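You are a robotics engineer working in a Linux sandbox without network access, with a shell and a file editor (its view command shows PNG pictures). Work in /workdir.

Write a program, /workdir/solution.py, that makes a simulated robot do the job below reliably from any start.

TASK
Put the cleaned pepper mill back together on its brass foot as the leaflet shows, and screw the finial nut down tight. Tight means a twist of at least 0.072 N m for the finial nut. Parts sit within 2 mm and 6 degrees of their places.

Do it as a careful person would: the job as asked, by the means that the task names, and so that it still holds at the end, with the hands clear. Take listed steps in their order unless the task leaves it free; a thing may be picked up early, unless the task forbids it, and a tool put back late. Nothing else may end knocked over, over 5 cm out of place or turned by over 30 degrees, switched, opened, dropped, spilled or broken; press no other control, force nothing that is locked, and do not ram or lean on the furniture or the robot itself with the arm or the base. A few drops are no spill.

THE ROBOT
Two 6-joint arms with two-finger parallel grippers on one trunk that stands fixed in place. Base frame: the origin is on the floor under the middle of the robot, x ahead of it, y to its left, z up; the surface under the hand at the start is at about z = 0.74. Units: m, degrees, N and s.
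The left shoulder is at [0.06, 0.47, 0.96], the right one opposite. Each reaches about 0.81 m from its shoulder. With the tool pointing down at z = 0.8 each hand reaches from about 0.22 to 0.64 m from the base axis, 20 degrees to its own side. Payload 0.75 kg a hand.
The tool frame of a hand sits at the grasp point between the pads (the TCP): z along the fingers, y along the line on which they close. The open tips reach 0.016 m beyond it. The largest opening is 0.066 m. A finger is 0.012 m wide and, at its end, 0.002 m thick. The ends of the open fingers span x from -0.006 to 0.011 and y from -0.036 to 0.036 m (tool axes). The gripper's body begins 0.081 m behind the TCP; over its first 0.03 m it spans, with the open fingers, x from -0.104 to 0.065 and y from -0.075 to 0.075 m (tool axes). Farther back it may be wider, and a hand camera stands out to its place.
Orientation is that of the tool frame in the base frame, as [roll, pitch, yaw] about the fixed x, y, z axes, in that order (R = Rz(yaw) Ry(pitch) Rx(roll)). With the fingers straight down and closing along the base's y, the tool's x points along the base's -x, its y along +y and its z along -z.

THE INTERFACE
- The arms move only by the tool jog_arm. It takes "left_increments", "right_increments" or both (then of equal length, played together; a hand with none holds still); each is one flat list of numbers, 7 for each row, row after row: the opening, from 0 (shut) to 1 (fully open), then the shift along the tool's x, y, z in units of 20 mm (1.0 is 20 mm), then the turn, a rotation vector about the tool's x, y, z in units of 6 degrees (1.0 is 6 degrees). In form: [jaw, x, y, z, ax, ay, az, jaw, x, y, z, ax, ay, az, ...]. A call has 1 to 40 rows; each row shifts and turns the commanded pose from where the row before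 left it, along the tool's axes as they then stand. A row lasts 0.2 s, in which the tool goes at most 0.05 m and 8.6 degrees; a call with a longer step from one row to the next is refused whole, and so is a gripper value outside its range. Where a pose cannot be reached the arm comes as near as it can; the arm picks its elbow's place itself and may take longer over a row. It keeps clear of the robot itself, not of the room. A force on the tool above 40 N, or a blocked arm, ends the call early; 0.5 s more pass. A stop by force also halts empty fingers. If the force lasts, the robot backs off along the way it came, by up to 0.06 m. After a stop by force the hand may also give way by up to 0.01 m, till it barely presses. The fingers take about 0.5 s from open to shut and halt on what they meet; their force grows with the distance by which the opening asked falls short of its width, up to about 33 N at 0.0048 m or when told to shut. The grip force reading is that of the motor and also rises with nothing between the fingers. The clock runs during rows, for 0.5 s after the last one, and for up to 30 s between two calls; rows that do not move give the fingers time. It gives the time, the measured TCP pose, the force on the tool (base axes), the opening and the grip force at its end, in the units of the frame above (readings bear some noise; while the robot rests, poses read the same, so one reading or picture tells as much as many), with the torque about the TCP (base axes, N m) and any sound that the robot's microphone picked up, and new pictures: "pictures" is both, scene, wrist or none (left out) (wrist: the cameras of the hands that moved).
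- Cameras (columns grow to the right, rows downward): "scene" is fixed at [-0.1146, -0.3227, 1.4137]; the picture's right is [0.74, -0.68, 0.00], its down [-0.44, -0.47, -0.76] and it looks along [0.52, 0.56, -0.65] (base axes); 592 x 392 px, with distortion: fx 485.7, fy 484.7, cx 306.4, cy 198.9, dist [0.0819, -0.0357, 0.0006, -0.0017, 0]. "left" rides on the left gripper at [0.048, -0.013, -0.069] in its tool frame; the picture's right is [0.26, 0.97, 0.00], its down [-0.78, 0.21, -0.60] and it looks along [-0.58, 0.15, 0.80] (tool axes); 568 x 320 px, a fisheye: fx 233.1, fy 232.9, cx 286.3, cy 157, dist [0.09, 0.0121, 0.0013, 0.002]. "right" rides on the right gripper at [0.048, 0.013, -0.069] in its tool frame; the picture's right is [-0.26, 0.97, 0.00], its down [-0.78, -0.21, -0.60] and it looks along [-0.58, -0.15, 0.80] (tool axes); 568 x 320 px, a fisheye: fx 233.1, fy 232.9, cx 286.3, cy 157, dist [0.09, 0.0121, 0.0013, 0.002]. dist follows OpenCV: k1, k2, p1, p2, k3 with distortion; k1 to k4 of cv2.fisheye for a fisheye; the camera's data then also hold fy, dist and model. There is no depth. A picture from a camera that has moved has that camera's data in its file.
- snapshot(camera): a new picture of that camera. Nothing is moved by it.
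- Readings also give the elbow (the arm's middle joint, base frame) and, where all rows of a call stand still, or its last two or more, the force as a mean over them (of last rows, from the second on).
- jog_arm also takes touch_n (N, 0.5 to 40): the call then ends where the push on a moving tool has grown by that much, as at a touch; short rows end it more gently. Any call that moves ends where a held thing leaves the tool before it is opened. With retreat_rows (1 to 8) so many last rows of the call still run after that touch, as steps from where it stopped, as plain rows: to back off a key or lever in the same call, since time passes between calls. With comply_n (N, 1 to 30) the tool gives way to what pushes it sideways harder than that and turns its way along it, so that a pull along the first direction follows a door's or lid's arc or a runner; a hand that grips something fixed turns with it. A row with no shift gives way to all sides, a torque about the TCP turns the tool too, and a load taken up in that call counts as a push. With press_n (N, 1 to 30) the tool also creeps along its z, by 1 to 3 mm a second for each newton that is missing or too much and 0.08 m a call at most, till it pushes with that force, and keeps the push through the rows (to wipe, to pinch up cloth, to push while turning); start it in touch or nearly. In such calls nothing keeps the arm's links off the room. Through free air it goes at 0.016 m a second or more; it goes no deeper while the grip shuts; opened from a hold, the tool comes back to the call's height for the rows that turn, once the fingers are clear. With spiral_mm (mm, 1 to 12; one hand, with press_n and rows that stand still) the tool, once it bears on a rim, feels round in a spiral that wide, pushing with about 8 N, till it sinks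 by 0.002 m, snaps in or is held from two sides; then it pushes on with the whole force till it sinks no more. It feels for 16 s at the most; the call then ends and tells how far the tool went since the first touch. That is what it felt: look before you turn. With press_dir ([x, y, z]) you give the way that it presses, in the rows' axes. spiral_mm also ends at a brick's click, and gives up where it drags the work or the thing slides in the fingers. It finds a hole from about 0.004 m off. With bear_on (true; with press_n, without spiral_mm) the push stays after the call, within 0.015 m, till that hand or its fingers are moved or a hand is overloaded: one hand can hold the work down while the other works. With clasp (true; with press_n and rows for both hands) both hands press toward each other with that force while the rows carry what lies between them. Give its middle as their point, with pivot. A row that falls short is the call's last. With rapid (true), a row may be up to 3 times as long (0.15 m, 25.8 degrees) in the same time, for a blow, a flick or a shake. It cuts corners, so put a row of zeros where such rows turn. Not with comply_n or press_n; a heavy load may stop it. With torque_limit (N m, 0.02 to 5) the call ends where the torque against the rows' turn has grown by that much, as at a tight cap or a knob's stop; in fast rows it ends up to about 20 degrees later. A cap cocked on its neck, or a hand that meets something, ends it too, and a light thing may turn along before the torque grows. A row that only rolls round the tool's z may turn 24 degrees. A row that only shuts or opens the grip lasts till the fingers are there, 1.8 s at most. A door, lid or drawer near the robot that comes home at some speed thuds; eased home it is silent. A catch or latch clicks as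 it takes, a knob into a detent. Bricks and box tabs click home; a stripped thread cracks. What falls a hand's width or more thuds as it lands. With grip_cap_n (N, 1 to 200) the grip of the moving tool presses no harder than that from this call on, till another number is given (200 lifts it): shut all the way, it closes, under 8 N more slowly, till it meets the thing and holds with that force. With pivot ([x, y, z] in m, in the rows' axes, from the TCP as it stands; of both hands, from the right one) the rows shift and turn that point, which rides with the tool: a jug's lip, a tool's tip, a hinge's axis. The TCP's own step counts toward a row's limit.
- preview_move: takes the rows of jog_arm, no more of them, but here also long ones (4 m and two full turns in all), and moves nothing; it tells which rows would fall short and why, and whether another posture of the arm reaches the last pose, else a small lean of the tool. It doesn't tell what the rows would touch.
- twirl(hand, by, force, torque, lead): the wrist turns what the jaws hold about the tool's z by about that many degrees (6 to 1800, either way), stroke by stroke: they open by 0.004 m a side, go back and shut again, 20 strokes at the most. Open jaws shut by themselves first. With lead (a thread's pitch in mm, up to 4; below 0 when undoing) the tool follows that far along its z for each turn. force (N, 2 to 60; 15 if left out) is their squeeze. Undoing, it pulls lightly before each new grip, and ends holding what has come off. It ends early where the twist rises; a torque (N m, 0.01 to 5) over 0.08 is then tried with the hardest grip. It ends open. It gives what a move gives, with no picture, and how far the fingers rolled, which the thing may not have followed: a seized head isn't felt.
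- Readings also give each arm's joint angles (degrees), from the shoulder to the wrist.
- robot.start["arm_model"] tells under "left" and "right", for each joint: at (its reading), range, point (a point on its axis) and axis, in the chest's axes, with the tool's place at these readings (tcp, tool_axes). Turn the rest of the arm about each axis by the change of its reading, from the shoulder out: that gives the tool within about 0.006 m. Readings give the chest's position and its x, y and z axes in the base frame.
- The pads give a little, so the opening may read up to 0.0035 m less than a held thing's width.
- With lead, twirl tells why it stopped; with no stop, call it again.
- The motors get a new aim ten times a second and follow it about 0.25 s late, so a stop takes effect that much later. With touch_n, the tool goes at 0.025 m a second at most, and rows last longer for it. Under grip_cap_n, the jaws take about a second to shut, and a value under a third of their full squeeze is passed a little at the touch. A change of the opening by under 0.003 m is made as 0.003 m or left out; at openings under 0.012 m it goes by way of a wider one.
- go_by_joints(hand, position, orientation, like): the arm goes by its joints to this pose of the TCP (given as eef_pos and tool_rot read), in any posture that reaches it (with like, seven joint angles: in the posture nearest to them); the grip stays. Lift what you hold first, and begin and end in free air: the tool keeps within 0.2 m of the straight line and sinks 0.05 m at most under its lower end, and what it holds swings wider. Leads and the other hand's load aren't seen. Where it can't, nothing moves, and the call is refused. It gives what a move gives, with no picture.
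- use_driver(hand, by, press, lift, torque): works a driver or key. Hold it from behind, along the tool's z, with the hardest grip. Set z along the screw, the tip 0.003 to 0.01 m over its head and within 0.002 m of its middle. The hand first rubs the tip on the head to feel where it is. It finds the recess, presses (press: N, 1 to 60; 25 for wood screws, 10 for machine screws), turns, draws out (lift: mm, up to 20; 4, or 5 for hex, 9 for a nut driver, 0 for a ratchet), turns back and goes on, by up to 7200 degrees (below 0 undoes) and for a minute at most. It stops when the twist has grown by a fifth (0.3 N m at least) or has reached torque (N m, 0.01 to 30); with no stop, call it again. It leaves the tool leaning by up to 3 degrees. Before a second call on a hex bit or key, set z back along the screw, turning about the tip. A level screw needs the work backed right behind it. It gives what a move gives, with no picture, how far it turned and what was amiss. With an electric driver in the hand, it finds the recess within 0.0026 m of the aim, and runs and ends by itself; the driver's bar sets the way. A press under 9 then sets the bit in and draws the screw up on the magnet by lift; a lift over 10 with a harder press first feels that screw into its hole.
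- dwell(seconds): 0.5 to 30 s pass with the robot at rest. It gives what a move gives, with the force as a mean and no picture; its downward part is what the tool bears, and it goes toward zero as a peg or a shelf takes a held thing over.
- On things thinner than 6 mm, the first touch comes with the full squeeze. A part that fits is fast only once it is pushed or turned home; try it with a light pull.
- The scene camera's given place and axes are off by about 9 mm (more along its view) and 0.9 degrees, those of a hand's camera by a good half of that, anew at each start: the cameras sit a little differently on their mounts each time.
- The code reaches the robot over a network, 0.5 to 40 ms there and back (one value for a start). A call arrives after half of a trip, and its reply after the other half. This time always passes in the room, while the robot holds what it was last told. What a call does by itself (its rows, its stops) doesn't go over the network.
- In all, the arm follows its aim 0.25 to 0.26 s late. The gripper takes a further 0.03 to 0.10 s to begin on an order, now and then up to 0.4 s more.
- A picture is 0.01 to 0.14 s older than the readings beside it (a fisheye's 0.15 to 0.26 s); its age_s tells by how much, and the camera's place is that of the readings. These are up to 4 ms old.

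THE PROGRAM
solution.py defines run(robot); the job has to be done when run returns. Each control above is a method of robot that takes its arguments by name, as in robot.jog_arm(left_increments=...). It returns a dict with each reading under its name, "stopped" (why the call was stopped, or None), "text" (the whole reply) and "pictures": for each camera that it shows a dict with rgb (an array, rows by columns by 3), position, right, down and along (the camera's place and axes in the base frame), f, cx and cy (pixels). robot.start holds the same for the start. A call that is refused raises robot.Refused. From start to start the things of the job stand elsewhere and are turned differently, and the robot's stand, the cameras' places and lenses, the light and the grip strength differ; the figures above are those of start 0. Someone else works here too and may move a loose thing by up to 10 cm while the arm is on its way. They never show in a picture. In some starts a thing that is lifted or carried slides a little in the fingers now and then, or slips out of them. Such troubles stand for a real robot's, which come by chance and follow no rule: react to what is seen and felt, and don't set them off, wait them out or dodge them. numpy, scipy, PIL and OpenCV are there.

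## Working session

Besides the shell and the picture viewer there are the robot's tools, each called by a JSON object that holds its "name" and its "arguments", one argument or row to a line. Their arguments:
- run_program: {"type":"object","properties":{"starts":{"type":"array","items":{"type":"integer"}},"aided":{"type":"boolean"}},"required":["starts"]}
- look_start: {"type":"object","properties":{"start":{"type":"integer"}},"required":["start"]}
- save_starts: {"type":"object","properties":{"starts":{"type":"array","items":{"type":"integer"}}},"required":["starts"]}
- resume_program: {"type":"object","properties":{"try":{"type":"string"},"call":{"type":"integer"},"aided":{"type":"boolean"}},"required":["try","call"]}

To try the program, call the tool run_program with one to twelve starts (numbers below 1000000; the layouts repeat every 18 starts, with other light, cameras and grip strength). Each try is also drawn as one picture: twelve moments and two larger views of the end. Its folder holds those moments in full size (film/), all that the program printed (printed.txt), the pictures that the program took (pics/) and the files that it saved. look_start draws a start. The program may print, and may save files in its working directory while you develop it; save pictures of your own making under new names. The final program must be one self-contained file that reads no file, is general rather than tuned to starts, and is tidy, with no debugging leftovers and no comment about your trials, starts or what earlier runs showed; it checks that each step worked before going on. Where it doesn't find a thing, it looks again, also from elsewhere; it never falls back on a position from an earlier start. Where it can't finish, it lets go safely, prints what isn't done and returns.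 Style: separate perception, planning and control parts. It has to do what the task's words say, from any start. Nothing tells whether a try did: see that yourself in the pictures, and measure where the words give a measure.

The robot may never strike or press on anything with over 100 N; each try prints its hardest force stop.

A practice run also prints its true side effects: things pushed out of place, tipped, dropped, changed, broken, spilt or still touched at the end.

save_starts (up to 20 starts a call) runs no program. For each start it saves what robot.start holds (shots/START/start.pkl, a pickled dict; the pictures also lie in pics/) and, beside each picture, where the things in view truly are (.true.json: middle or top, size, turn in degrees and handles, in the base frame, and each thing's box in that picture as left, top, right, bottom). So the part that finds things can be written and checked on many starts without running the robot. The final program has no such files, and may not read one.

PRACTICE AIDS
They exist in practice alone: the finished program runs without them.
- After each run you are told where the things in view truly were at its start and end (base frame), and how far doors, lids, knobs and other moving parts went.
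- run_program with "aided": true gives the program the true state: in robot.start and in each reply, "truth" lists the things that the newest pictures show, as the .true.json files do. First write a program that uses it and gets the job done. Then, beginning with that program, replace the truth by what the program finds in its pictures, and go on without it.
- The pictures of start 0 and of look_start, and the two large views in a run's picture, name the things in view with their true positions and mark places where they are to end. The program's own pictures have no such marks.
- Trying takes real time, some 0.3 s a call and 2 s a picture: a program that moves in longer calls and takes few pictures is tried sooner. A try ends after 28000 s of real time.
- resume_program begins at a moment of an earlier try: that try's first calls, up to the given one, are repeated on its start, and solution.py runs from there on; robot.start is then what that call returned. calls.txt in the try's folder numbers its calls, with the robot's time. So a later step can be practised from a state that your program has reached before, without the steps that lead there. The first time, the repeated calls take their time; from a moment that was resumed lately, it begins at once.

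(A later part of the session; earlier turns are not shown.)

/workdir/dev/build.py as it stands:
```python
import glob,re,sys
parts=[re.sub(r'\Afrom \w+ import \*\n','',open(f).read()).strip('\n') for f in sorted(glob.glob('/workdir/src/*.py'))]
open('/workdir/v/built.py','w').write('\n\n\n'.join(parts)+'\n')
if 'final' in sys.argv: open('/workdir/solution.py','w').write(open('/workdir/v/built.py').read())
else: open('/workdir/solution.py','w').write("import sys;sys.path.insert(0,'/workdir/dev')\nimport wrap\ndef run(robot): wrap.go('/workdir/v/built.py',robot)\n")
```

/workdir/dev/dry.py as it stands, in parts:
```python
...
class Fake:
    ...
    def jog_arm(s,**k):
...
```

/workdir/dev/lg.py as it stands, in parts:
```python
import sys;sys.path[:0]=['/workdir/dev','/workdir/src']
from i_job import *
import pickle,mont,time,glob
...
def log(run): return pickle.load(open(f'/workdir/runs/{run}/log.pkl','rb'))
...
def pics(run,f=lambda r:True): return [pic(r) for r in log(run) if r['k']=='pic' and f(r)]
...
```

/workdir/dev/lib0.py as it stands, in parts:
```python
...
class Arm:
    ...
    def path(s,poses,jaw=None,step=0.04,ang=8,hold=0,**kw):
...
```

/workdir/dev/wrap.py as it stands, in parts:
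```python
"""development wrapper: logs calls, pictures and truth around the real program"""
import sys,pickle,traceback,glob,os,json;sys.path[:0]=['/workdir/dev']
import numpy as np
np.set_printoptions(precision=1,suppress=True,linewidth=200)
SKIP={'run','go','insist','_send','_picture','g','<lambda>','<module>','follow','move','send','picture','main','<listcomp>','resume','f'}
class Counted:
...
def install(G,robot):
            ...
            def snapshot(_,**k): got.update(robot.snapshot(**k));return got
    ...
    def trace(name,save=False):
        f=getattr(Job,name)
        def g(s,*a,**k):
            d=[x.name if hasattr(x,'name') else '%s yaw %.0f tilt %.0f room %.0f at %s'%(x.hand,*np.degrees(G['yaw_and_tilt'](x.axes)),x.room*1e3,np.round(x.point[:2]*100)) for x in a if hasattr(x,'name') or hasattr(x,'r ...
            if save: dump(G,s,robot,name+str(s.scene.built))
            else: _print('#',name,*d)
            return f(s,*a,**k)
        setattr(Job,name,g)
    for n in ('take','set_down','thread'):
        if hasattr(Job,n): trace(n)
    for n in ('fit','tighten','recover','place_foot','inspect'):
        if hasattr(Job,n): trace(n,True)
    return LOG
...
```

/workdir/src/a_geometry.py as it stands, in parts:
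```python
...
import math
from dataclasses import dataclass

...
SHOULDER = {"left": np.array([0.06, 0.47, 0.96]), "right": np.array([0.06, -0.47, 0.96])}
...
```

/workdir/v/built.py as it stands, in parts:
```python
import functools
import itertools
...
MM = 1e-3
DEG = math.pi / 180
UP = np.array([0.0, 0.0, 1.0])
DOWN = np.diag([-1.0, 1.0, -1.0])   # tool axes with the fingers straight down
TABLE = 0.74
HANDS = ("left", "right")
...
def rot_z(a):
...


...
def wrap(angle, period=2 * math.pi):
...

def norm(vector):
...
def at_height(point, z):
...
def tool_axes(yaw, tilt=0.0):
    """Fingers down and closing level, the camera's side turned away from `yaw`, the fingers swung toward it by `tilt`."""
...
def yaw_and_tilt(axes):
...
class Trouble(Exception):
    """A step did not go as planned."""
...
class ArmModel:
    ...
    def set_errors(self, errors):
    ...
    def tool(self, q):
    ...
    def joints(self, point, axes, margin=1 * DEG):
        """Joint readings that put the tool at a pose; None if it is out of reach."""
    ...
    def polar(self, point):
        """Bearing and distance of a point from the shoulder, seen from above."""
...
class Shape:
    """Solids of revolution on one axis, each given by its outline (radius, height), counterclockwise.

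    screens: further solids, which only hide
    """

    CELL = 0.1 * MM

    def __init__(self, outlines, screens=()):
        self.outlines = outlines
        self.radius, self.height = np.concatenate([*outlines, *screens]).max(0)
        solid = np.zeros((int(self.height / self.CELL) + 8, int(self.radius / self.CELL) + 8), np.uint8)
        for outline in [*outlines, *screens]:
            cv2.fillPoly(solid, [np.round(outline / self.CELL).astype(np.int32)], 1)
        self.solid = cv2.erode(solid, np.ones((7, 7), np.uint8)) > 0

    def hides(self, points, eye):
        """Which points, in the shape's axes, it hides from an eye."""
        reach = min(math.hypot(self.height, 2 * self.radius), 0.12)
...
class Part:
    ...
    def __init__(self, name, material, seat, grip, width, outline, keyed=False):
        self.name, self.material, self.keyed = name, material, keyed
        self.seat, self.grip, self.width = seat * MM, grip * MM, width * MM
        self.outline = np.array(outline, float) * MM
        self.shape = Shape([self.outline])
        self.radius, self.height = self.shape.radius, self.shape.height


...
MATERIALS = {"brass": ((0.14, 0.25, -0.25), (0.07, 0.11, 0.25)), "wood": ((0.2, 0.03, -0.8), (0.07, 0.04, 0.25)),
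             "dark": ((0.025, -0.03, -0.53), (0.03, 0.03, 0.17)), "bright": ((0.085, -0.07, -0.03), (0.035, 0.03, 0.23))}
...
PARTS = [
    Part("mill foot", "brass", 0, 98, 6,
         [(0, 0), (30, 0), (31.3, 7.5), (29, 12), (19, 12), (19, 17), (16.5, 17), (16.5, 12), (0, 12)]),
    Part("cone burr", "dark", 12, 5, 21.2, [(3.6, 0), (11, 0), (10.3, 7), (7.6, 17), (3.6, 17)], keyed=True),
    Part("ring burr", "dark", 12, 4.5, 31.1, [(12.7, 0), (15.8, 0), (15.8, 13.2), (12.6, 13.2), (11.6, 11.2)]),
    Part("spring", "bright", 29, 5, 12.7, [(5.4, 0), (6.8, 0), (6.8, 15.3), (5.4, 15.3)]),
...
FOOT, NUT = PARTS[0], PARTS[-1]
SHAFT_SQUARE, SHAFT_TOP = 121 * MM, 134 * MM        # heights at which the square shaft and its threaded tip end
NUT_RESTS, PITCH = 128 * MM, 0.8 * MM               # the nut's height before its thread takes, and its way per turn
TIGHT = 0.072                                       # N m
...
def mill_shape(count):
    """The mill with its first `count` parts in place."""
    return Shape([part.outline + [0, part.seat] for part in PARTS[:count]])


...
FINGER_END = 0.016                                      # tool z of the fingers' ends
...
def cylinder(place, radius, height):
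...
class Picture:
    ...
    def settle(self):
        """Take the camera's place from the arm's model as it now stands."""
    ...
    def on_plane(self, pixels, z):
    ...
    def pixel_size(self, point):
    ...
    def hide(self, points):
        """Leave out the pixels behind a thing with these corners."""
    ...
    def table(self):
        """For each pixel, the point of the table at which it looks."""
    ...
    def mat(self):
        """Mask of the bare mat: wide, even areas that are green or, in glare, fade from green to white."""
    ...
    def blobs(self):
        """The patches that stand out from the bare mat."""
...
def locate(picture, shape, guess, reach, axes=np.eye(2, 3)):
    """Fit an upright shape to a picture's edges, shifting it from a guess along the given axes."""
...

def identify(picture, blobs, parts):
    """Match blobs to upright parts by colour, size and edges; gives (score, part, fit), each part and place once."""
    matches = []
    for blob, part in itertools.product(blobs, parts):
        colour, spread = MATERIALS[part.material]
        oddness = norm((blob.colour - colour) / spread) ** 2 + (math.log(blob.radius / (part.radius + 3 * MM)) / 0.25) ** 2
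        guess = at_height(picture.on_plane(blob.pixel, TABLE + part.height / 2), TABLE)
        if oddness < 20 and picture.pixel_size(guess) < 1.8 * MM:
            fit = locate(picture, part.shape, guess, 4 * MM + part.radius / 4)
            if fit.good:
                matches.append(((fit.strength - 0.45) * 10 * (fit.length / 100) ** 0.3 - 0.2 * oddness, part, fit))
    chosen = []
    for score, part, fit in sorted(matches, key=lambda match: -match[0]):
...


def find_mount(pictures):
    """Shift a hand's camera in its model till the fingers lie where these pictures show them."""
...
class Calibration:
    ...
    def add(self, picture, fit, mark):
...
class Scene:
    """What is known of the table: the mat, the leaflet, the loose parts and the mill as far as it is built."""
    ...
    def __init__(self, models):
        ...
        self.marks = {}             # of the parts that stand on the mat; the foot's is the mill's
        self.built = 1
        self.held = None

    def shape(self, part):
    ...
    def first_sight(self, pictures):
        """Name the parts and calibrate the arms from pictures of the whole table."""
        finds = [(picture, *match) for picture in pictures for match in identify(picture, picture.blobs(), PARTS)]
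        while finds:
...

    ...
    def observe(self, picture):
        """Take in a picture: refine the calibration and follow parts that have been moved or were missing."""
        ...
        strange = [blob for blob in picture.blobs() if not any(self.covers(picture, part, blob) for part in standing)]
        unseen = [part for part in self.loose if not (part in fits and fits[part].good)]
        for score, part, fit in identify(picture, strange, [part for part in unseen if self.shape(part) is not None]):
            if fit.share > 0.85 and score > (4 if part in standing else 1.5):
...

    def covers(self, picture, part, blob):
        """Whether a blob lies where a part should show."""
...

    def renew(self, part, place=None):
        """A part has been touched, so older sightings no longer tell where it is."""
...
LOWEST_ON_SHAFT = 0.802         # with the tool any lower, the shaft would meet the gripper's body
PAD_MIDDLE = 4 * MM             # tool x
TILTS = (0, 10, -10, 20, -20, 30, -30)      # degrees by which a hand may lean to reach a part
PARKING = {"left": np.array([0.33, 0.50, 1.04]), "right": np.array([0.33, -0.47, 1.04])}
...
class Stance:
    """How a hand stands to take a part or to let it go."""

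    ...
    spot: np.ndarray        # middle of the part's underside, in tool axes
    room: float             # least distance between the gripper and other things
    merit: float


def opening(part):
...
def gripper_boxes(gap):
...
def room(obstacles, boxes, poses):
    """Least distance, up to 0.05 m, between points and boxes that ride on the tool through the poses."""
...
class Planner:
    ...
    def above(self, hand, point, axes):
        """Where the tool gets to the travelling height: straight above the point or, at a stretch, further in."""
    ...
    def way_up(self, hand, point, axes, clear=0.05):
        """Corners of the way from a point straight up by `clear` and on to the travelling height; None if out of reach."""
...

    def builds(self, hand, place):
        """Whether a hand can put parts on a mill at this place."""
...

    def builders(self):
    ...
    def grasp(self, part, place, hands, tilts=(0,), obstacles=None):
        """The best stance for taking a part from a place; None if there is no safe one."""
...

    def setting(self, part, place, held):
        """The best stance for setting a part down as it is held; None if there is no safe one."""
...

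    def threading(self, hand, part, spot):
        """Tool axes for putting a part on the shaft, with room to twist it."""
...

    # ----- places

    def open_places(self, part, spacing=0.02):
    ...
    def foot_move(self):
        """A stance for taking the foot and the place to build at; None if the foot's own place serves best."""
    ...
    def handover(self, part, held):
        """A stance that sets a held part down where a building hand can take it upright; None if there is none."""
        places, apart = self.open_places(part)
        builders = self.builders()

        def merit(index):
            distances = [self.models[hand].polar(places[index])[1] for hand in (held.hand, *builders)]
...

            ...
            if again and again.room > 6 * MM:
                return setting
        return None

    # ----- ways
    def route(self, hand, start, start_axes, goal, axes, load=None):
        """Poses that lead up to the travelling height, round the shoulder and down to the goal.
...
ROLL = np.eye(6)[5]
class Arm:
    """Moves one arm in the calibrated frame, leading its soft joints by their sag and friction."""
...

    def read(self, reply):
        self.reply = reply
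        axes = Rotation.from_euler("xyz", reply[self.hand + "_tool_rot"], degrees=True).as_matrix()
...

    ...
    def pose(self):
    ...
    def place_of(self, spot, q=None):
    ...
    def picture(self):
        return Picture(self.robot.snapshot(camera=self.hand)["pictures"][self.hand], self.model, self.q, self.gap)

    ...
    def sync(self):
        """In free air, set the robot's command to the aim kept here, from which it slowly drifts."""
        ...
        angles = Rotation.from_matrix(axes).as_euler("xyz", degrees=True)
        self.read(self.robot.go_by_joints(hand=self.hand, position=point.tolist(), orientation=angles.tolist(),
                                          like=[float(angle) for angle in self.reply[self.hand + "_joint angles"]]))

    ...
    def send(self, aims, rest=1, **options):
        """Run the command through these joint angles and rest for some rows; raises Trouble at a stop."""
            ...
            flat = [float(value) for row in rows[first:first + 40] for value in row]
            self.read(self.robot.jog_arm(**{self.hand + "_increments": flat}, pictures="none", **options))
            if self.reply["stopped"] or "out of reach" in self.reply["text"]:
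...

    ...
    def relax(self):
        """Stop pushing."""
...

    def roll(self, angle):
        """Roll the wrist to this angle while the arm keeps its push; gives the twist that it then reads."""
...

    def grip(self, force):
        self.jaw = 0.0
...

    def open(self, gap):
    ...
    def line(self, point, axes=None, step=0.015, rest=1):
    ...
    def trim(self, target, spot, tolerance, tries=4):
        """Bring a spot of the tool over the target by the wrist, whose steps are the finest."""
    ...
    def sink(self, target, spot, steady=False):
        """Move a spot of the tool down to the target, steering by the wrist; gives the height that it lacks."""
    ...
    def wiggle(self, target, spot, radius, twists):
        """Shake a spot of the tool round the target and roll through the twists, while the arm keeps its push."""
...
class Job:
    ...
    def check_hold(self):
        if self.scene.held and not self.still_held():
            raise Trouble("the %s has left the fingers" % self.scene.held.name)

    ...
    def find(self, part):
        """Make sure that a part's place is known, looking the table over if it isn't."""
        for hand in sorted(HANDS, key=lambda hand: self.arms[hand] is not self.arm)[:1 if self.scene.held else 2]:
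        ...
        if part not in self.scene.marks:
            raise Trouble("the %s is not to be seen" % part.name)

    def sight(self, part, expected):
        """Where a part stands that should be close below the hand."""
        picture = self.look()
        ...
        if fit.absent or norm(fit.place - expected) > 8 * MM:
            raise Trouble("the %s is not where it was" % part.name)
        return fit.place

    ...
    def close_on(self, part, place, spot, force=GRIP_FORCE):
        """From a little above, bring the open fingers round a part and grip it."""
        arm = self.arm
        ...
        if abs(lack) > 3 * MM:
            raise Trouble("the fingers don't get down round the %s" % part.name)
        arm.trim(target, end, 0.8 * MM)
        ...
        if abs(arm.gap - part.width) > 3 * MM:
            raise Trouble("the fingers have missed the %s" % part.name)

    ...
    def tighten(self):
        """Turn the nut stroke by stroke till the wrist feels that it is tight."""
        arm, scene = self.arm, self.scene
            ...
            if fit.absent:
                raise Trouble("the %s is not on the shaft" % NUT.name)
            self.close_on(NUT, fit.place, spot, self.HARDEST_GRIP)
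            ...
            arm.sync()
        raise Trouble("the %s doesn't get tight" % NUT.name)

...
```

```bash
cd /workdir; cp -r src bak/src_023; python - <<'E'
import re
def sub(path,old,new,count=1):
    s=open(path).read(); assert old in s,(path,old); open(path,'w').write(s.replace(old,new,count))

# ---- arm
p='src/h_arm.py'
sub(p,'''    def read(self, reply):
''','''    def call(self, control, **arguments):
        try:
            return getattr(self.robot, control)(**arguments)
        except self.robot.Refused as refusal:
            raise Trouble("the robot has refused a call: %s" % refusal) from None

    def read(self, reply):
''')
sub(p,'''self.robot.snapshot(camera=self.hand)''','''self.call("snapshot", camera=self.hand)''')
sub(p,'''        self.read(self.robot.go_by_joints(hand=self.hand, position=point.tolist(), orientation=angles.tolist(),
                                          like=[float(angle) for angle in self.reply[self.hand + "_joint angles"]]))''',
'''        self.read(self.call("go_by_joints", hand=self.hand, position=point.tolist(), orientation=angles.tolist(),
                            like=[float(angle) for angle in self.reply[self.hand + "_joint angles"]]))''')
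sub(p,'''self.read(self.robot.jog_arm(**{self.hand + "_increments": flat}, pictures="none", **options))''',
'''self.read(self.call("jog_arm", **{self.hand + "_increments": flat}, pictures="none", **options))''')
s=open(p).read()
a=s.index('    def roll(');b=s.index('    def grip(')
s=s[:a]+'''    def roll(self, angle, step=14 * DEG, **options):
        """Roll the wrist to this angle while the arm keeps its push; tells whether a torque limit has stopped it."""
        turn = angle - self.aim[5]
        self.ways[5] = np.sign(turn)
        try:
            self.send(np.linspace(self.aim, self.aim + turn * ROLL, math.ceil(abs(turn) / step) + 1)[1:], **options)
        except Trouble:
            if "torque" not in str(self.reply["stopped"]):
                raise
            return True
        return False

'''+s[b:]
open(p,'w').write(s)

# ---- parts
p='src/b_parts.py'
sub(p,'''    screens: further solids, which only hide
    """

    CELL = 0.1 * MM

    def __init__(self, outlines, screens=()):
        self.outlines = outlines
''','''    screens: further solids, which only hide
    """

    CELL = 0.1 * MM

    def __init__(self, outlines, screens=(), materials=()):
        self.outlines, self.materials = outlines, materials
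''')
sub(p,'''self.shape = Shape([self.outline])''','''self.shape = Shape([self.outline], materials={material})''')
sub(p,'''    return Shape([part.outline + [0, part.seat] for part in PARTS[:count]])''',
'''    return Shape([part.outline + [0, part.seat] for part in PARTS[:count]], materials={part.material for part in PARTS[:count]})''')

# ---- measure
p='src/d_measure.py'
s=open(p).read()
a=s.index('def identify(');b=s.index('    chosen = []')
s=s[:a]+'''def relocate(picture, shape, guess):
    """Like locate, for a thing that should be near the guess but may have been shifted by about its radius."""
    near, far = (locate(picture, shape, guess, reach) for reach in (6 * MM, 8 * MM + 0.8 * shape.radius))
    return far if far.good and far.strength > 1.15 * near.strength else near


def locate_held(picture, shape, guess):
    """Like locate, for a thing between the fingers, which may have slid down in them."""
    slid = locate(picture, shape, guess, 5 * MM, picture.tool[1].T)
    return slid if (guess - slid.place)[2] > 1.8 * MM else locate(picture, shape, guess, 3 * MM)


def rise(picture, place, count):
    """How far the last of `count` parts on the mill lies above its seat; None if it isn't on the shaft."""
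    part, (*below, last) = PARTS[count - 1], mill_shape(count).outlines
    place, shape = locate(picture, Shape(below, [last]), place, 4 * MM).place, Shape([last], below)
    fits = [locate(picture, shape, place + UP * lift, 4 * MM, UP[None])
            for lift in np.arange(0, SHAFT_TOP + 4 * MM - part.seat, 6 * MM)]
    best = max(fits, key=lambda fit: fit.strength * (1.15 if fit is fits[0] else 1))
    return None if best.absent else (best.place - place)[2]


def identify(picture, blobs, shapes):
    """Match blobs to the shapes of parts by colour, size and edges; gives (score, part, fit), each part and place once."""
    matches = []
    for blob, (part, shape) in itertools.product(blobs, shapes.items()):
        oddness = min(norm((blob.colour - colour) / spread) ** 2 for colour, spread in map(MATERIALS.get, shape.materials))
        oddness += (math.log(blob.radius / (shape.radius + 3 * MM)) / 0.25) ** 2
        guess = at_height(picture.on_plane(blob.pixel, TABLE + shape.height / 2), TABLE)
        if oddness < 20 and picture.pixel_size(guess) < 1.8 * MM:
            fit = locate(picture, shape, guess, 4 * MM + max(shape.radius, shape.height - shape.radius) / 4)
            if fit.good:
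                matches.append(((fit.strength - 0.45) * 10 * (fit.length / 100) ** 0.3 - 0.2 * oddness, part, fit))
'''+s[b:]
open(p,'w').write(s)

# ---- scene
p='src/f_scene.py'
sub(p,'''        finds = [(picture, *match) for picture in pictures for match in identify(picture, picture.blobs(), PARTS)]''',
'''        shapes = {part: part.shape for part in PARTS}
        finds = [(picture, *match) for picture in pictures for match in identify(picture, picture.blobs(), shapes)]''')
sub(p,'''        unseen = [part for part in self.loose if not (part in fits and fits[part].good)]
        for score, part, fit in identify(picture, strange, [part for part in unseen if self.shape(part) is not None]):''',
'''        unseen = {part: self.shape(part) for part in self.loose if not (part in fits and fits[part].good)}
        for score, part, fit in identify(picture, strange, unseen):''')

# ---- planning
p='src/g_planning.py'
s=open(p).read()
a=s.index('    def threading(');b=s.index('    # ----- places')
s=s[:a]+'''    def threading(self, hand, part, spot, turns=range(-105, 106, 15)):
        """The tool's pose for a look at the mill past a held part, turned to leave room for putting the part on."""
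        place, boxes = self.scene.place(FOOT), gripper_boxes(opening(part))
        obstacles, bearing = self.obstacles(without=FOOT), self.models[hand].polar(place)[0]
        lowest = at_height(place, max(LOWEST_ON_SHAFT, TABLE + part.seat + spot[2]))
        twists = np.linspace(-60, 60, 7) * DEG if part.keyed else [0]
        for aside in np.array([1, 0.5, 0]) * part.radius:
            poses = [(place + UP * (SHAFT_TOP + 0.022) - axes @ (spot + [aside, 0, 0]), axes)
                     for axes in (tool_axes(bearing + turn * DEG) for turn in sorted(turns, key=abs))]
            poses = [pose for pose in poses if self.way_up(hand, *pose, clear=0)]
            if poses:
                return max(poses, key=lambda pose: min(0.02, room(obstacles, boxes, [(lowest, rot_z(t) @ pose[1]) for t in twists])))
        raise Trouble("the mill is out of the %s arm's reach" % hand)

'''+s[b:]
open(p,'w').write(s)
E
cat > src/i_handling.py <<'E'
from h_arm import *
# =====================================================================
# Control: looking, taking and setting down
# =====================================================================

# Poses (x, y, z, yaw and tilt in degrees) from which the hands' cameras cover the table.
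VIEWS = {"left": [(0.36, 0.38, 0.95, 45, -10), (0.44, 0.36, 0.96, 30, -5), (0.44, 0.22, 0.95, 45, -10),
                  (0.44, 0.12, 0.95, -45, 10), (0.37, 0.05, 0.95, 45, -10), (0.28, 0.05, 0.94, 0, -10),
                  (0.26, 0.22, 0.97, 0, -10), (0.36, 0.28, 0.93, -85, -10)],
         "right": [(0.38, -0.14, 0.95, -60, -10), (0.44, -0.12, 0.96, -30, -10), (0.26, -0.04, 0.95, 0, -10),
                   (0.38, -0.05, 0.95, 20, 15), (0.44, -0.14, 0.97, 45, -10), (0.36, -0.14, 0.93, 85, -10)]}


class Handling:
    """Works with one arm at a time, while the other one is parked."""

    GRIP_FORCE = 22

    def __init__(self, robot):
        self.arms = {hand: Arm(robot, hand) for hand in HANDS}
        models = {hand: arm.model for hand, arm in self.arms.items()}
        self.scene = Scene(models)
        self.planner = Planner(self.scene, models)
        self.arm = None         # the arm at work
        self.hold = None        # the stance in which it has taken scene.held

    # ----- moving about

    def use(self, hand):
        if self.arm is not self.arms[hand]:
            self.park()
            self.arm = self.arms[hand]
        return self.arm

    def park(self):
        if self.arm:
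            self.go(PARKING[self.arm.hand], DOWN)
            self.arm = None

    def go(self, point, axes):
        load = self.scene.held and (self.scene.held, self.hold.spot)
        *way, goal = self.planner.route(self.arm.hand, *self.arm.pose, point, axes, load)
        self.arm.move(way)
        self.arm.sync()
        self.check_hold()
        self.arm.move([goal], rest=2)
        self.check_hold()

    def still_held(self):
        return self.arm.gap > self.scene.held.width * 0.6

    def check_hold(self):
        if self.scene.held and not self.still_held():
            raise Trouble("the %s has left the fingers" % self.scene.held.name)

    def recover(self):
        """After a trouble, get the hand up into free air and see how things stand."""
        arm = self.arm
        if not arm:
            return
        arm.relax()
        if self.scene.held and not self.still_held():
            self.scene.held = None
        if not self.scene.held:
            arm.open(max(arm.gap, 0.02) + 0.012)
        point, axes = arm.pose
        arm.move([(corner, axes) for corner in self.planner.way_out(arm.hand, point, axes)], step=0.01)
        arm.sync()
        self.look()

    # ----- looking

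    def survey(self):
        """Look the whole table over, which also calibrates the arms and their cameras."""
        for arm in self.arms.values():
            arm.sync()
            arm.move([(at_height(arm.pose[0], 1.04), arm.pose[1]), (PARKING[arm.hand], DOWN)], step=0.04)
        pictures = []
        for hand, arm in self.arms.items():
            for *point, yaw, tilt in VIEWS[hand]:
                arm.line(np.array(point), tool_axes(yaw * DEG, tilt * DEG), step=0.04, rest=2)
                pictures.append(arm.picture())
            fingers = [pictures[-1]]
            for gap in (0.046, 0.03, 0.017):
                arm.open(gap)
                fingers.append(arm.picture())
            arm.model.mount_at = arm.model.mount_at + find_mount(fingers)[0]
            arm.model.set_errors(arm.model.errors)
            arm.jaw = 1.0
            arm.move([(at_height(arm.pose[0], 0.97), arm.pose[1]), (PARKING[hand], DOWN)], step=0.04)
        for picture in pictures:
            picture.settle()
        self.scene.first_sight(pictures)

    def look(self):
        picture, part = self.arm.picture(), self.scene.held
        if part:
            picture.hide(cylinder(self.arm.place_of(self.hold.spot) - UP * 2 * MM, part.radius + 2 * MM, part.height + 3 * MM))
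        self.scene.observe(picture)
        return picture

    def find(self, part):
        """Make sure that a part's place is known, looking the table over if it isn't."""
        for hand in sorted(HANDS, key=lambda hand: self.arms[hand] is not self.arm)[:1 if self.scene.held else 2]:
            for *point, yaw, tilt in VIEWS[hand]:
                if part in self.scene.marks:
                    return
                self.use(hand).jaw = 0.0 if self.scene.held else 1.0
                self.go(np.array(point), tool_axes(yaw * DEG, tilt * DEG))
                self.look()
        if part not in self.scene.marks:
            raise Trouble("the %s is not to be seen" % part.name)

    def sight(self, part, expected):
        """Where a part stands that should be close below the hand."""
        fit = self.scene.verify(self.look(), part)
        if fit.absent or norm(fit.place - expected) > 8 * MM:
            raise Trouble("the %s is not where it was" % part.name)
        return fit.place

    # ----- taking and setting down

    def take(self, part, stance):
        arm, axes = self.use(stance.hand), stance.axes
        arm.jaw = opening(part) / arm.FULL_GAP
        self.go(stance.point + UP * 0.05, axes)
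        place = self.sight(part, stance.point + axes @ stance.spot)
        arm.line(place + UP * 0.014 - axes @ stance.spot, axes, step=0.012, rest=2)
        place = self.sight(part, place)
        self.close_on(part, place, stance.spot)
        del self.scene.marks[part]
        self.lift(part, place, stance, 0.05)

    def close_on(self, part, place, spot, force=GRIP_FORCE):
        """From a little above, bring the open fingers round a part and grip it."""
        arm = self.arm
        target, end = place + UP * part.grip, spot + arm.pose[1].T @ UP * part.grip
        arm.trim(target, end, 1.2 * MM, 2)
        lack = arm.sink(target + UP * 3 * MM, end) + 3 * MM
        for _ in range(4):
            if 1.2 * MM < lack < 8 * MM or lack < -2.5 * MM:
                lack = arm.sink(target, end, steady=True)
        if not -4 * MM < lack < 3 * MM:
            raise Trouble("the fingers don't get down round the %s" % part.name)
        arm.trim(target, end, 0.8 * MM)
        arm.grip(force)
        if abs(arm.gap - part.width) > 3 * MM:
            raise Trouble("the fingers have missed the %s" % part.name)

    def lift(self, part, place, stance, height):
        """See how a gripped part sits in the fingers and lift it."""
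        arm = self.arm
        point, axes = arm.pose
        spot = axes.T @ (locate(arm.picture(), part.shape, place, 3 * MM).place - point)
        self.scene.held, self.hold = part, Stance(arm.hand, point, stance.axes, spot)
        arm.line(point + UP * height, step=0.01)
        self.check_hold()

    def set_down(self, stance):
        arm, part = self.arm, self.scene.held
        self.go(stance.point + UP * 0.05, stance.axes)
        arm.line(stance.point + UP * 0.01, stance.axes, step=0.012)
        arm.sink(at_height(arm.place_of(stance.spot), TABLE - 3 * MM), stance.spot)
        self.check_hold()
        self.scene.renew(part, arm.place_of(stance.spot))
        self.let_go()
        arm.line(arm.pose[0] + UP * 0.05, step=0.012, rest=2)
        self.sight(part, self.scene.place(part))

    def let_go(self):
        self.arm.relax()
        self.arm.open(opening(self.scene.held))
        self.scene.held = None

    def fetch(self, part):
        """Get a part, upright, into a hand that can put it on the mill."""
        planner = self.planner
        for _ in range(4):
            if not self.scene.held:
                self.find(part)
                place = self.scene.place(part)
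                self.take(part, planner.grasp(part, place, planner.builders()) or planner.any_grasp(part))
            if self.hold.hand in planner.builders() and abs(yaw_and_tilt(self.hold.axes)[1]) < 5 * DEG:
                return
            self.set_down(planner.handover(part, self.hold))
        raise Trouble("no hand gets the %s upright" % part.name)
E
rm src/i_job.py
cat > src/j_job.py <<'E'
from i_handling import *
# =====================================================================
# Control: the job
# =====================================================================

class Job(Handling):
    TRIES = 8
    HARDEST_GRIP = 60
    STROKE, STROKES = 160, 14       # the wrist rolls so many degrees to each side, so many times at most
    SEATED = 3.5 * MM               # a part that is seen to lie higher than this doesn't sit

    def __init__(self, robot):
        super().__init__(robot)
        self.site = None            # where the foot is being carried
        self.turns = 0.0            # of the nut
        self.tight = False

    def run(self):
        try:
            self.survey()
            self.insist(self.place_foot)
            for part in PARTS[1:]:
                self.insist(self.fit, part)
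            self.insist(self.tighten)
            self.insist(self.park)
            print("The mill is together and its nut is tight.")
        except Trouble as trouble:
            self.give_up(trouble)

    def insist(self, step, *arguments):
        """Do a step, beginning it anew from free air after each trouble."""
        for attempt in range(self.TRIES):
            try:
                if attempt:
                    self.recover()
                return step(*arguments)
            except Trouble as trouble:
                if attempt == self.TRIES - 1:
                    raise
                print("Trying again, since %s." % trouble)

    def give_up(self, trouble):
        def put_away():
            if self.scene.held:
                self.set_down(self.planner.handover(self.scene.held, self.hold))

        for step in (self.recover, put_away, self.park):
            with contextlib.suppress(Trouble):
                self.insist(step)
        undone = ["fit the " + part.name for part in PARTS[self.scene.built:]] + ["tighten the nut"] * (not self.tight)
        print("Giving up, since %s. Not done: %s." % (trouble, ", ".join(undone) or "clear the hands away"))

    # ----- building

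    def place_foot(self):
        """Have the foot stand where there is room to build and the hands reach it."""
        if self.scene.held is not FOOT:
            self.find(FOOT)
            move = self.planner.foot_move()
            if not move:
                return
            stance, self.site = move
            self.take(FOOT, stance)
        self.set_down(self.planner.setting(FOOT, self.site, self.hold) or self.hold)

    def fit(self, part):
        """Put the next part on the mill and see that it sits."""
        scene = self.scene
        if scene.held is not FOOT:
            self.find(FOOT)
        if scene.held is FOOT or not scene.held and not self.planner.builders():
            self.place_foot()
        if not scene.on_shaft:
            self.fetch(part)
            self.lower(part, self.align(part))
            if part is NUT:
                self.turns = 0.0
                self.stroke()
            self.let_go()
            scene.renew(FOOT)
            self.arm.line(at_height(self.arm.pose[0], 0.92), rest=2)
        lift = self.inspect(part)
        if lift > self.SEATED + (NUT_RESTS - NUT.seat) * (part is NUT):
            self.take_off(part, lift)
            raise Trouble("the %s has stuck %.0f mm above its seat" % (part.name, lift / MM))
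        scene.built, scene.on_shaft = scene.built + 1, False

    def align(self, part):
        """Bring the held part over the shaft's tip; gives where it now sits in the tool's axes."""
        arm, scene = self.arm, self.scene
        turns = [self.STROKE] if part is NUT else range(-105, 106, 15)
        point, axes = self.planner.threading(arm.hand, part, self.hold.spot, turns)
        self.go(point, axes)
        self.sight(FOOT, scene.place(FOOT))
        shaft = scene.place(FOOT)
        arm.line(shaft + UP * (SHAFT_TOP + 0.018) - axes @ self.hold.spot, axes, rest=2)
        self.check_hold()
        fit = locate_held(arm.picture(), part.shape, arm.place_of(self.hold.spot))
        spot = self.hold.spot = arm.pose[1].T @ (fit.place - arm.pose[0])
        arm.trim(shaft, spot, 1.5 * MM, 1)
        arm.sink(shaft + UP * (SHAFT_TOP + 7 * MM), spot)
        arm.trim(shaft, spot, 0.6 * MM)
        return spot

    def lower(self, part, spot):
        """Take the held part as far down the shaft as the hand can go."""
        arm, shaft = self.arm, self.scene.place(FOOT)
        rest = NUT_RESTS if part is NUT else part.seat
        lowest = max(rest, LOWEST_ON_SHAFT - TABLE - spot[2])

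        def height():
            return arm.place_of(spot)[2] - TABLE

        while height() > lowest + 2.5 * MM:
            goal = max(height() - (9 * MM if height() > 0.1 else 14 * MM), lowest - (5 * MM if lowest == rest else 0))
            arm.sink(shaft + UP * goal, spot)
            before = height()
            if before > max(goal + 4.5 * MM, lowest + 2.5 * MM) and not self.work_past(part, spot, before):
                if before > SHAFT_SQUARE - 8 * MM:
                    raise Trouble("the %s doesn't go over the shaft" % part.name)
                break
        self.check_hold()
        if lowest == rest:
            arm.sink(shaft + UP * (height() - 6 * MM), spot)
            arm.wiggle(shaft, spot, 1.2 * MM, 3 * DEG * np.sin(np.arange(9) * math.pi / 4))

    def work_past(self, part, spot, height):
        """Shake and twist the held part till it gets past what holds it up at this height; tells whether it did."""
        if part.keyed and abs(height - SHAFT_SQUARE) < 6 * MM:
            shakes = [(radius * MM, np.linspace(0, twist, 14) * DEG)
                      for radius, twist in [(1.0, 22)] * 2 + [(1.2, -25)] * 4 + [(1.8, 25)] * 4]
        else:
            shakes = [(radius * MM, 4 * DEG * np.sin(np.arange(13) * math.pi / 4)) for radius in (1.2, 2.0, 2.8)]
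        for radius, twists in shakes:
            self.arm.wiggle(self.scene.place(FOOT), spot, radius, twists)
            if self.arm.place_of(spot)[2] < TABLE + height - 2.5 * MM:
                return True
        return False

    def inspect(self, part):
        """Look at the mill from the side, and again from others if need be; gives how far the part lies above its seat."""
        scene, lifts = self.scene, []
        arm = self.use(self.arm.hand if self.arm else self.planner.builders()[0])
        arm.jaw = 1.0
        for point, axes in self.planner.side_views(arm.hand):
            self.go(point, axes)
            lifts.append(rise(self.look(), scene.place(FOOT), PARTS.index(part) + 1))
            print("# rise", part.name, lifts[-1])
            if part in scene.marks or lifts[-1] is not None and lifts[-1] < self.SEATED + (NUT_RESTS - NUT.seat) * (part is NUT):
                break
        lifts = [lift for lift in lifts if lift is not None]
        if part in scene.marks or not lifts:
            scene.on_shaft = False
            raise Trouble("the %s is not on the shaft" % part.name)
        return min(lifts)

    def take_off(self, part, lift):
        """Take a part that has stuck off the shaft again."""
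        arm, place = self.arm, self.scene.place(FOOT) + UP * (part.seat + lift)
        spot = np.array([PAD_MIDDLE, 0, FINGER_END + part.grip])
        point, axes = self.planner.threading(arm.hand, part, spot)
        if place[2] + spot[2] < LOWEST_ON_SHAFT:
            return
        arm.jaw = opening(part) / arm.FULL_GAP
        self.go(point, axes)
        arm.move([(at_height(place, z) - axes @ spot, axes) for z in (TABLE + SHAFT_TOP + 0.02, place[2] + 0.014)], 0.012, 2)
        self.close_on(part, place, spot)
        self.scene.on_shaft = False
        self.lift(part, place, Stance(arm.hand, point, axes, spot), TABLE + SHAFT_TOP + 0.02 - place[2])

    # ----- the nut

    def tighten(self):
        """Turn the nut stroke by stroke till the wrist feels that it is tight."""
        scene = self.scene
        self.find(FOOT)
        arm = self.use(self.arm.hand if self.arm else self.planner.builders()[0])
        spot = np.array([0.7 * MM, 0, FINGER_END + NUT.grip])
        point, axes = self.planner.threading(arm.hand, NUT, spot, [self.STROKE])
        arm.jaw = opening(NUT) / arm.FULL_GAP
        self.go(point, axes)
        place = self.sight(FOOT, scene.place(FOOT))
        for _ in range(self.STROKES):
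            if self.tight:
                break
            place = at_height(place, TABLE + max(NUT.seat, NUT_RESTS - PITCH * self.turns))
            arm.line(place + UP * 8 * MM - axes @ spot, axes, rest=2)
            fit = locate(arm.picture(), NUT.shape, place, 6 * MM)
            if fit.absent:
                raise Trouble("the %s is not on the shaft" % NUT.name)
            self.close_on(NUT, fit.place, spot, self.HARDEST_GRIP)
            self.stroke()
            place = arm.place_of(spot)
            scene.renew(FOOT, place)
            arm.relax()
            arm.open(opening(NUT))
            if not self.tight:
                arm.roll(self.STROKE * DEG)
                arm.sync()
        if not self.tight:
            raise Trouble("the %s doesn't get tight" % NUT.name)
        arm.line(at_height(arm.pose[0], 0.92), rest=2)
        if self.inspect(NUT) > self.SEATED:
            raise Trouble("the %s has bound above its seat" % NUT.name)

    def stroke(self):
        """Turn the held nut once through the wrist's range and, if it meets its seat, tight."""
        arm, start, end = self.arm, self.arm.q[5], -self.STROKE * DEG
        arm.push(4)
        stopped = arm.roll(end, torque_limit=0.05)
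        self.turns += (start - arm.q[5]) / (2 * math.pi)
        print("# turns %.2f" % self.turns, stopped, arm.place_of([0, 0, FINGER_END]) * 1e3)
        if self.turns < 4 or not stopped and self.turns < 7:
            return
        # The mill stands free, so it takes a twist only as far as the push gives it friction on the mat.
        for push in (8, 10, 12, 14):
            if arm.aim[5] < end + 20 * DEG or arm.place_of([0, 0, FINGER_END])[2] < TABLE + NUT.seat + 1.5 * MM:
                return
            arm.push(push)
            stopped = arm.roll(arm.aim[5] - 12 * DEG, 0.5 * DEG, torque_limit=1.3 * TIGHT)
            print("# push", push, stopped, arm.place_of([0, 0, FINGER_END]) * 1e3)
            if stopped:
                arm.push(push)
                arm.roll(arm.aim[5] - 6 * DEG, 1 * DEG)
                self.tight = True
                return


def run(robot):
    Job(robot).run()
E
python - <<'E'
def sub(path,old,new,count=1):
    s=open(path).read(); assert old in s,(path,old); open(path,'w').write(s.replace(old,new,count))
import os; os.chdir('/workdir')
sub('src/a_geometry.py','import functools','import contextlib\nimport functools')
p='src/f_scene.py'
sub(p,'''        self.built = 1
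        self.held = None
''','''        self.built = 1              # how many parts sit in their places
        self.on_shaft = False       # whether the next part may be on the shaft
        self.held = None
''')
sub(p,'''    def covers(self''','''    def verify(self, picture, part):
        """Fit a part that should be close by, and follow it if it has been shifted."""
        fit = relocate(picture, self.shape(part), self.place(part))
        if fit.absent:
            del self.marks[part]
        elif fit.good and norm(fit.place - self.place(part)) > 4 * MM:
            self.renew(part, fit.place)
            self.calibration.add(picture, fit, self.marks[part])
        return fit

    def covers(self''')
p='src/g_planning.py'
sub(p,'''    room: float             # least distance between the gripper and other things
    merit: float''','''    room: float = 0.0       # least distance between the gripper and other things
    merit: float = 0.0''')
sub(p,'''    def builds(self''','''    def way_out(self, hand, point, axes):
        """Corners of a way up from wherever the tool has stopped."""
        for clear in (TABLE + SHAFT_TOP + 0.07 - point[2], 0.05, 0.02, 0):
            corner = point + UP * max(clear, 0)
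            top = self.above(hand, corner, axes)
            if top is not None and (clear == 0 or self.models[hand].joints(corner, axes) is not None):
                return [corner, top]
        raise Trouble("the %s arm finds no way up" % hand)

    def builds(self''')
sub(p,'''    def setting(self''','''    def any_grasp(self, part):
        stance = self.grasp(part, self.scene.place(part), HANDS, TILTS)
        if not stance:
            raise Trouble("no hand can get at the %s" % part.name)
        return stance

    def setting(self''')
sub(p,'''    # ----- places
''','''    def side_views(self, hand):
        """Poses from which a hand's camera sees the mill from different sides."""
        model, place, obstacles = self.models[hand], self.scene.place(FOOT), self.obstacles()
        poses = []
        for turn in (0, 60, -60, 120, -120, 30, -30, 90, -90):
            axes = tool_axes(model.polar(place)[0] + turn * DEG)
            point = at_height(place, 0.91) + 0.1 * axes[:, 0]
            if self.way_up(hand, point, axes, 0) and room(obstacles, gripper_boxes(0.066), [(point, axes)]) > 0.015:
                poses.append((point, axes))
        return poses[:3]

    # ----- places
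''')
sub(p,'''        """A stance that sets a held part down where a building hand can take it upright; None if there is none."""''',
'''        """A stance that sets a held part down where a building hand can take it upright."""''')
sub(p,'''        builders = self.builders()

        def merit''','''        builders = self.builders() or HANDS

        def merit''')
sub(p,'''                return setting
        return None
''','''                return setting
        raise Trouble("there is no room for the %s" % part.name)
''')
p='src/j_job.py'
sub(p,'''            self.lower(part, self.align(part))
''','''            spot = self.align(part)
            scene.on_shaft = True
            self.lower(part, spot)
''')
sub(p,'''        if not scene.on_shaft:
''','''        if scene.held or not scene.on_shaft:
''')
sub(p,'''        self.go(point, axes)
        self.sight(FOOT, scene.place(FOOT))
        shaft''','''        scene.on_shaft = False
        self.go(point, axes)
        self.sight(FOOT, scene.place(FOOT))
        scene.on_shaft = True
        shaft''')
sub(p,'''            spot = self.align(part)
            scene.on_shaft = True
            self.lower(part, spot)
''','''            self.lower(part, self.align(part))
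''')
sub('dev/lg.py','from i_job import *','from j_job import *')
sub('dev/wrap.py',"SKIP={'run',","SKIP={'run','call',")
sub('dev/wrap.py',"for n in ('take','set_down','thread'):","for n in ('take','set_down','align','take_off'):")
E
cd /workdir; grep -l "i_job" dev/*.py; python dev/build.py; python -c "
import sys;sys.path.insert(0,'v');import built"; python -m pyflakes v/built.py 2>&1 | head
```

```text
dev/z3.py
python3.13: No module named pyflakes
```

```bash
cd /workdir/dev; sed -i 's/from i_job/from j_job/' z3.py; cat > c3.py <<'E'
from lg import *
R={};Q={}
def rise2(picture, place, count):
    part, (*below, last) = PARTS[count - 1], mill_shape(count).outlines
    place, shape = locate(picture, Shape(below, [last]), place, 4 * MM).place, Shape([last], below)
    fits = [locate(picture, shape, place + UP * lift, 4 * MM, UP[None])
            for lift in np.arange(0, SHAFT_TOP + 4 * MM - part.seat, 6 * MM)]
    best = max(fits, key=lambda fit: fit.strength * (1.15 if fit is fits[0] else 1))
    return '%5.1f(%.2f)'%((best.place - place)[2]*1e3,best.strength)
for run in sys.argv[1:]:
    P=pics(run,lambda r:r['w'].endswith('inspect/look'))
    for p in P[1::2]:
        n=p.r['built']
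        R.setdefault(PARTS[n-1].name,[]).append(rise2(p,p.r['marks']['mill foot'],n))
        if n<11: Q.setdefault(PARTS[n].name,[]).append(rise2(p,p.r['marks']['mill foot'],n+1))
for k,v in R.items(): print(k.ljust(13),*v);print('  absent'.ljust(13),*Q.get(k,[]))
E
time python c3.py 021_start0 021_start1 021_start13 021_start3 021_start4 021_start5 021_start6 021_start2 | cut -c1-200
```

```text
cone burr      -0.8(0.56)  -2.1(0.57)  -2.2(0.60)  -0.5(0.50)   0.0(0.70)  -2.8(0.50)  -1.0(0.65)  -0.8(0.85)
  absent     
ring burr      -0.4(1.13)  -1.1(0.78)  -1.3(0.96)  -0.9(0.91)   0.7(1.22)  -1.1(0.85)   0.3(1.04)   1.0(1.15)
  absent       -6.0(0.67)  -7.5(0.47)  -6.6(0.63)  -6.9(0.64)  -5.4(0.74)  -0.4(0.44)  -6.9(0.65)  -6.4(0.86)
spring         -1.7(0.53)  -4.0(0.59)  -1.5(0.80)  -4.3(0.52)  -2.4(0.77)  -2.6(0.73)  -0.4(0.51)  -1.6(0.61)
  absent       -4.2(0.44)  -3.4(0.40)  -1.5(0.34)  -1.6(0.42)  -2.3(0.42) 111.6(0.42)  -4.1(0.32)  -3.5(0.48)
shaft guide     0.3(1.03)   0.6(1.11)   0.8(0.96)   0.9(0.99)   0.6(0.99)   1.5(1.00)   1.3(0.86)   1.3(0.94)
  absent      -11.0(0.39)  -9.6(0.42)  -4.4(0.20)  -9.8(0.37)  -7.8(0.44)  -9.6(0.41)  85.5(0.27)  -9.3(0.44)
tall barrel    -2.7(0.62)  -1.3(0.65)  -1.0(0.81)  -1.2(0.65)  -1.1(0.86)  -1.7(0.82)
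  absent       -7.7(0.59)  -0.6(0.36)  -9.0(0.49)  -6.6(0.53)  -6.3(0.48) -12.4(0.58)  -5.3(0.52)  -6.7(0.62)
brass band     -2.3(1.06)   0.2(0.96)  -1.2(0.92)  -2.7(0.99)  -1.4(1.08)  -0.6(0.99)
  absent       -0.6(0.38)  -2.1(0.50)  -0.9(0.52)  -1.2(0.45)  -0.4(0.50)  -2.1(0.51)
short barrel   -2.1(0.70)   1.8(0.93)   0.4(0.85)  -0.5(0.83)  -0.9(0.80)  -2.2(0.89)
  absent       73.2(0.22)  -3.7(0.18)  74.1(0.20)  -7.6(0.23)  49.5(0.21)  14.3(0.18)
drive plate     1.2(1.02)   0.6(0.66)   0.9(0.65)   1.3(0.89)   2.2(1.12)   2.0(0.84)
  absent        5.6(0.28)   6.2(0.36)   5.3(0.39)   5.1(0.30)   4.8(0.35)   3.7(0.40)
mill head      -0.1(0.79)   1.2(0.68)  -0.2(0.81)  -0.5(0.66)  -0.4(0.86)   0.6(0.84)
  absent       -0.3(0.32)  -1.6(0.27)  -1.0(0.29)  -4.7(0.26)  -1.2(0.37)  -3.1(0.31)
finial nut     -0.3(0.81)   1.1(0.88)  -0.7(0.86)  -1.4(0.77)   0.6(0.67)  -0.3(0.80)
  absent        2.5(0.31)  14.2(0.20)   2.4(0.17)   3.1(0.21)   2.0(0.27)  -1.0(0.16)
real	0m7.272s
user	0m7.221s
sys	0m0.220s
```

```bash
cd /workdir; python - <<'E'
def sub(path,old,new,count=1):
    s=open(path).read(); assert old in s,(path,old); open(path,'w').write(s.replace(old,new,count))
sub('src/f_scene.py','''        self.on_shaft = False       # whether the next part may be on the shaft
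''','')
p='src/d_measure.py'
s=open(p).read();a=s.index('def rise(');b=s.index('def identify(')
open(p,'w').write(s[:a]+'''def locate_on_shaft(picture, place, part):
    """Fit a part along the shaft of the mill, on which the parts before it sit; the fit's place is that of its underside."""
    *below, outline = mill_shape(PARTS.index(part) + 1).outlines
    place, shape = locate(picture, Shape(below, [outline]), place, 4 * MM).place, Shape([outline], below)
    fits = [locate(picture, shape, place + UP * lift, 4 * MM, UP[None])
            for lift in np.arange(0, SHAFT_TOP + 4 * MM - part.seat, 6 * MM)]
    best = max(fits, key=lambda fit: fit.strength * (1.15 if fit is fits[0] else 1))
    return replace(best, place=best.place + UP * part.seat)


'''+s[b:])
sub('src/a_geometry.py','import dataclass','import dataclass, replace')
p='src/i_handling.py'
s=open(p).read();a=s.index('    def find(');b=s.index('    def sight(')
open(p,'w').write(s[:a]+'''    def search(self, part):
        """Look the table over if a part's place isn't known; tells whether it is known then."""
        for hand in sorted(HANDS, key=lambda hand: self.arms[hand] is not self.arm)[:1 if self.scene.held else 2]:
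            for *point, yaw, tilt in VIEWS[hand]:
                if part not in self.scene.marks:
                    self.use(hand).jaw = 0.0 if self.scene.held else 1.0
                    self.go(np.array(point), tool_axes(yaw * DEG, tilt * DEG))
                    self.look()
        return part in self.scene.marks

    def find(self, part):
        if not self.search(part):
            raise Trouble("the %s is not to be seen" % part.name)

'''+s[b:])
sub(p,'''        self.let_go()
''','''        self.let_go(part)
''')
sub(p,'''    def let_go(self):
        self.arm.relax()
        self.arm.open(opening(self.scene.held))
        self.scene.held = None
''','''    def let_go(self, part):
        self.scene.held = None
        self.arm.relax()
        self.arm.open(opening(part))
''')
p='src/j_job.py'
s=open(p).read();a=s.index('    def fit(');b=s.index('    def align(')
s=s[:a]+'''    def fit(self, part):
        """Put the next part on the mill and see that it sits."""
        scene = self.scene
        if scene.held is FOOT or not scene.held and self.search(FOOT) and not self.planner.builders():
            self.place_foot()
        self.find(FOOT)
        if scene.held or self.threaded is not part and self.search(part):
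            self.fetch(part)
            self.lower(part, self.align(part))
            scene.held, self.threaded = None, part
            if part is NUT:
                self.turns = 0.0
                self.stroke()
            self.let_go(part)
            scene.renew(FOOT)
            self.arm.line(at_height(self.arm.pose[0], 0.92), rest=2)
        highest = (NUT_RESTS if part is NUT else part.seat) + self.SEATED
        height = self.inspect(part, highest)
        if height > highest:
            self.take_off(part, height)
            raise Trouble("the %s has stuck %.0f mm above its seat" % (part.name, (height - part.seat) / MM))
        scene.built += 1

'''+s[b:]
a=s.index('    def inspect(');b=s.index('    # ----- the nut')
s=s[:a]+'''    def inspect(self, part, highest):
        """The height at which a part lies on the shaft; looks from further sides while that seems to be over `highest`."""
        scene, arm, heights = self.scene, self.use_builder(), []
        arm.jaw = 1.0
        for point, axes in self.planner.side_views(arm.hand):
            self.go(point, axes)
            fit = locate_on_shaft(self.look(), scene.place(FOOT), part)
            print("# rise", part.name, "%.1f %.2f" % ((fit.place[2] - TABLE - part.seat) / MM, fit.strength))
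            if not fit.absent if self.threaded is part else fit.good and fit.place[2] > TABLE + part.seat - 4.5 * MM:
                heights.append(fit.place[2] - TABLE)
            if min(heights, default=math.inf) <= highest:
                break
        if part in scene.marks or not heights:
            self.threaded = None
            raise Trouble("the %s is not to be seen on the shaft" % part.name)
        return min(heights)

    def take_off(self, part, height):
        """Take a part that has stuck at this height off the shaft again."""
        arm, place = self.arm, self.scene.place(FOOT) + UP * height
        spot = np.array([PAD_MIDDLE, 0, FINGER_END + part.grip])
        point, axes = self.planner.threading(arm.hand, part, spot)
        if place[2] + spot[2] < LOWEST_ON_SHAFT:
            return
        arm.jaw = opening(part) / arm.FULL_GAP
        self.go(point, axes)
        arm.move([(at_height(place, z) - axes @ spot, axes) for z in (TABLE + SHAFT_TOP + 0.02, place[2] + 0.014)], 0.012, 2)
        self.close_on(part, place, spot)
        self.threaded = None
        self.lift(part, place, Stance(arm.hand, point, axes, spot), SHAFT_TOP + 0.02 - height)

    def use_builder(self):
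        hands = self.planner.builders() or [min(HANDS, key=lambda hand: norm(SHOULDER[hand] - self.scene.place(FOOT)))]
        return self.arm if self.arm and self.arm.hand in hands else self.use(hands[0])

'''+s[b:]
open(p,'w').write(s)
sub(p,'''        scene.on_shaft = False
        self.go(point, axes)
        self.sight(FOOT, scene.place(FOOT))
        scene.on_shaft = True
''','''        self.go(point, axes)
        self.sight(FOOT, scene.place(FOOT))
''')
sub(p,'''        arm = self.use(self.arm.hand if self.arm else self.planner.builders()[0])
''','''        arm = self.use_builder()
''')
sub(p,'''            arm.relax()
            arm.open(opening(NUT))
''','''            self.let_go(NUT)
''')
sub(p,'''self.inspect(NUT) > self.SEATED''','''self.inspect(NUT, NUT.seat + self.SEATED) > NUT.seat + self.SEATED''')
sub(p,'''        self.turns = 0.0            # of the nut
''','''        self.threaded = None        # the last part that a hand has felt go over the shaft
        self.turns = 0.0            # of the nut
''')
sub('dev/wrap.py',"for n in ('fit','tighten','recover','place_foot','inspect'):","for n in ('fit','tighten','recover','place_foot'):")
E
python dev/build.py; python -c "
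import sys;sys.path.insert(0,'v');import built"
```

```text
(no output)
```

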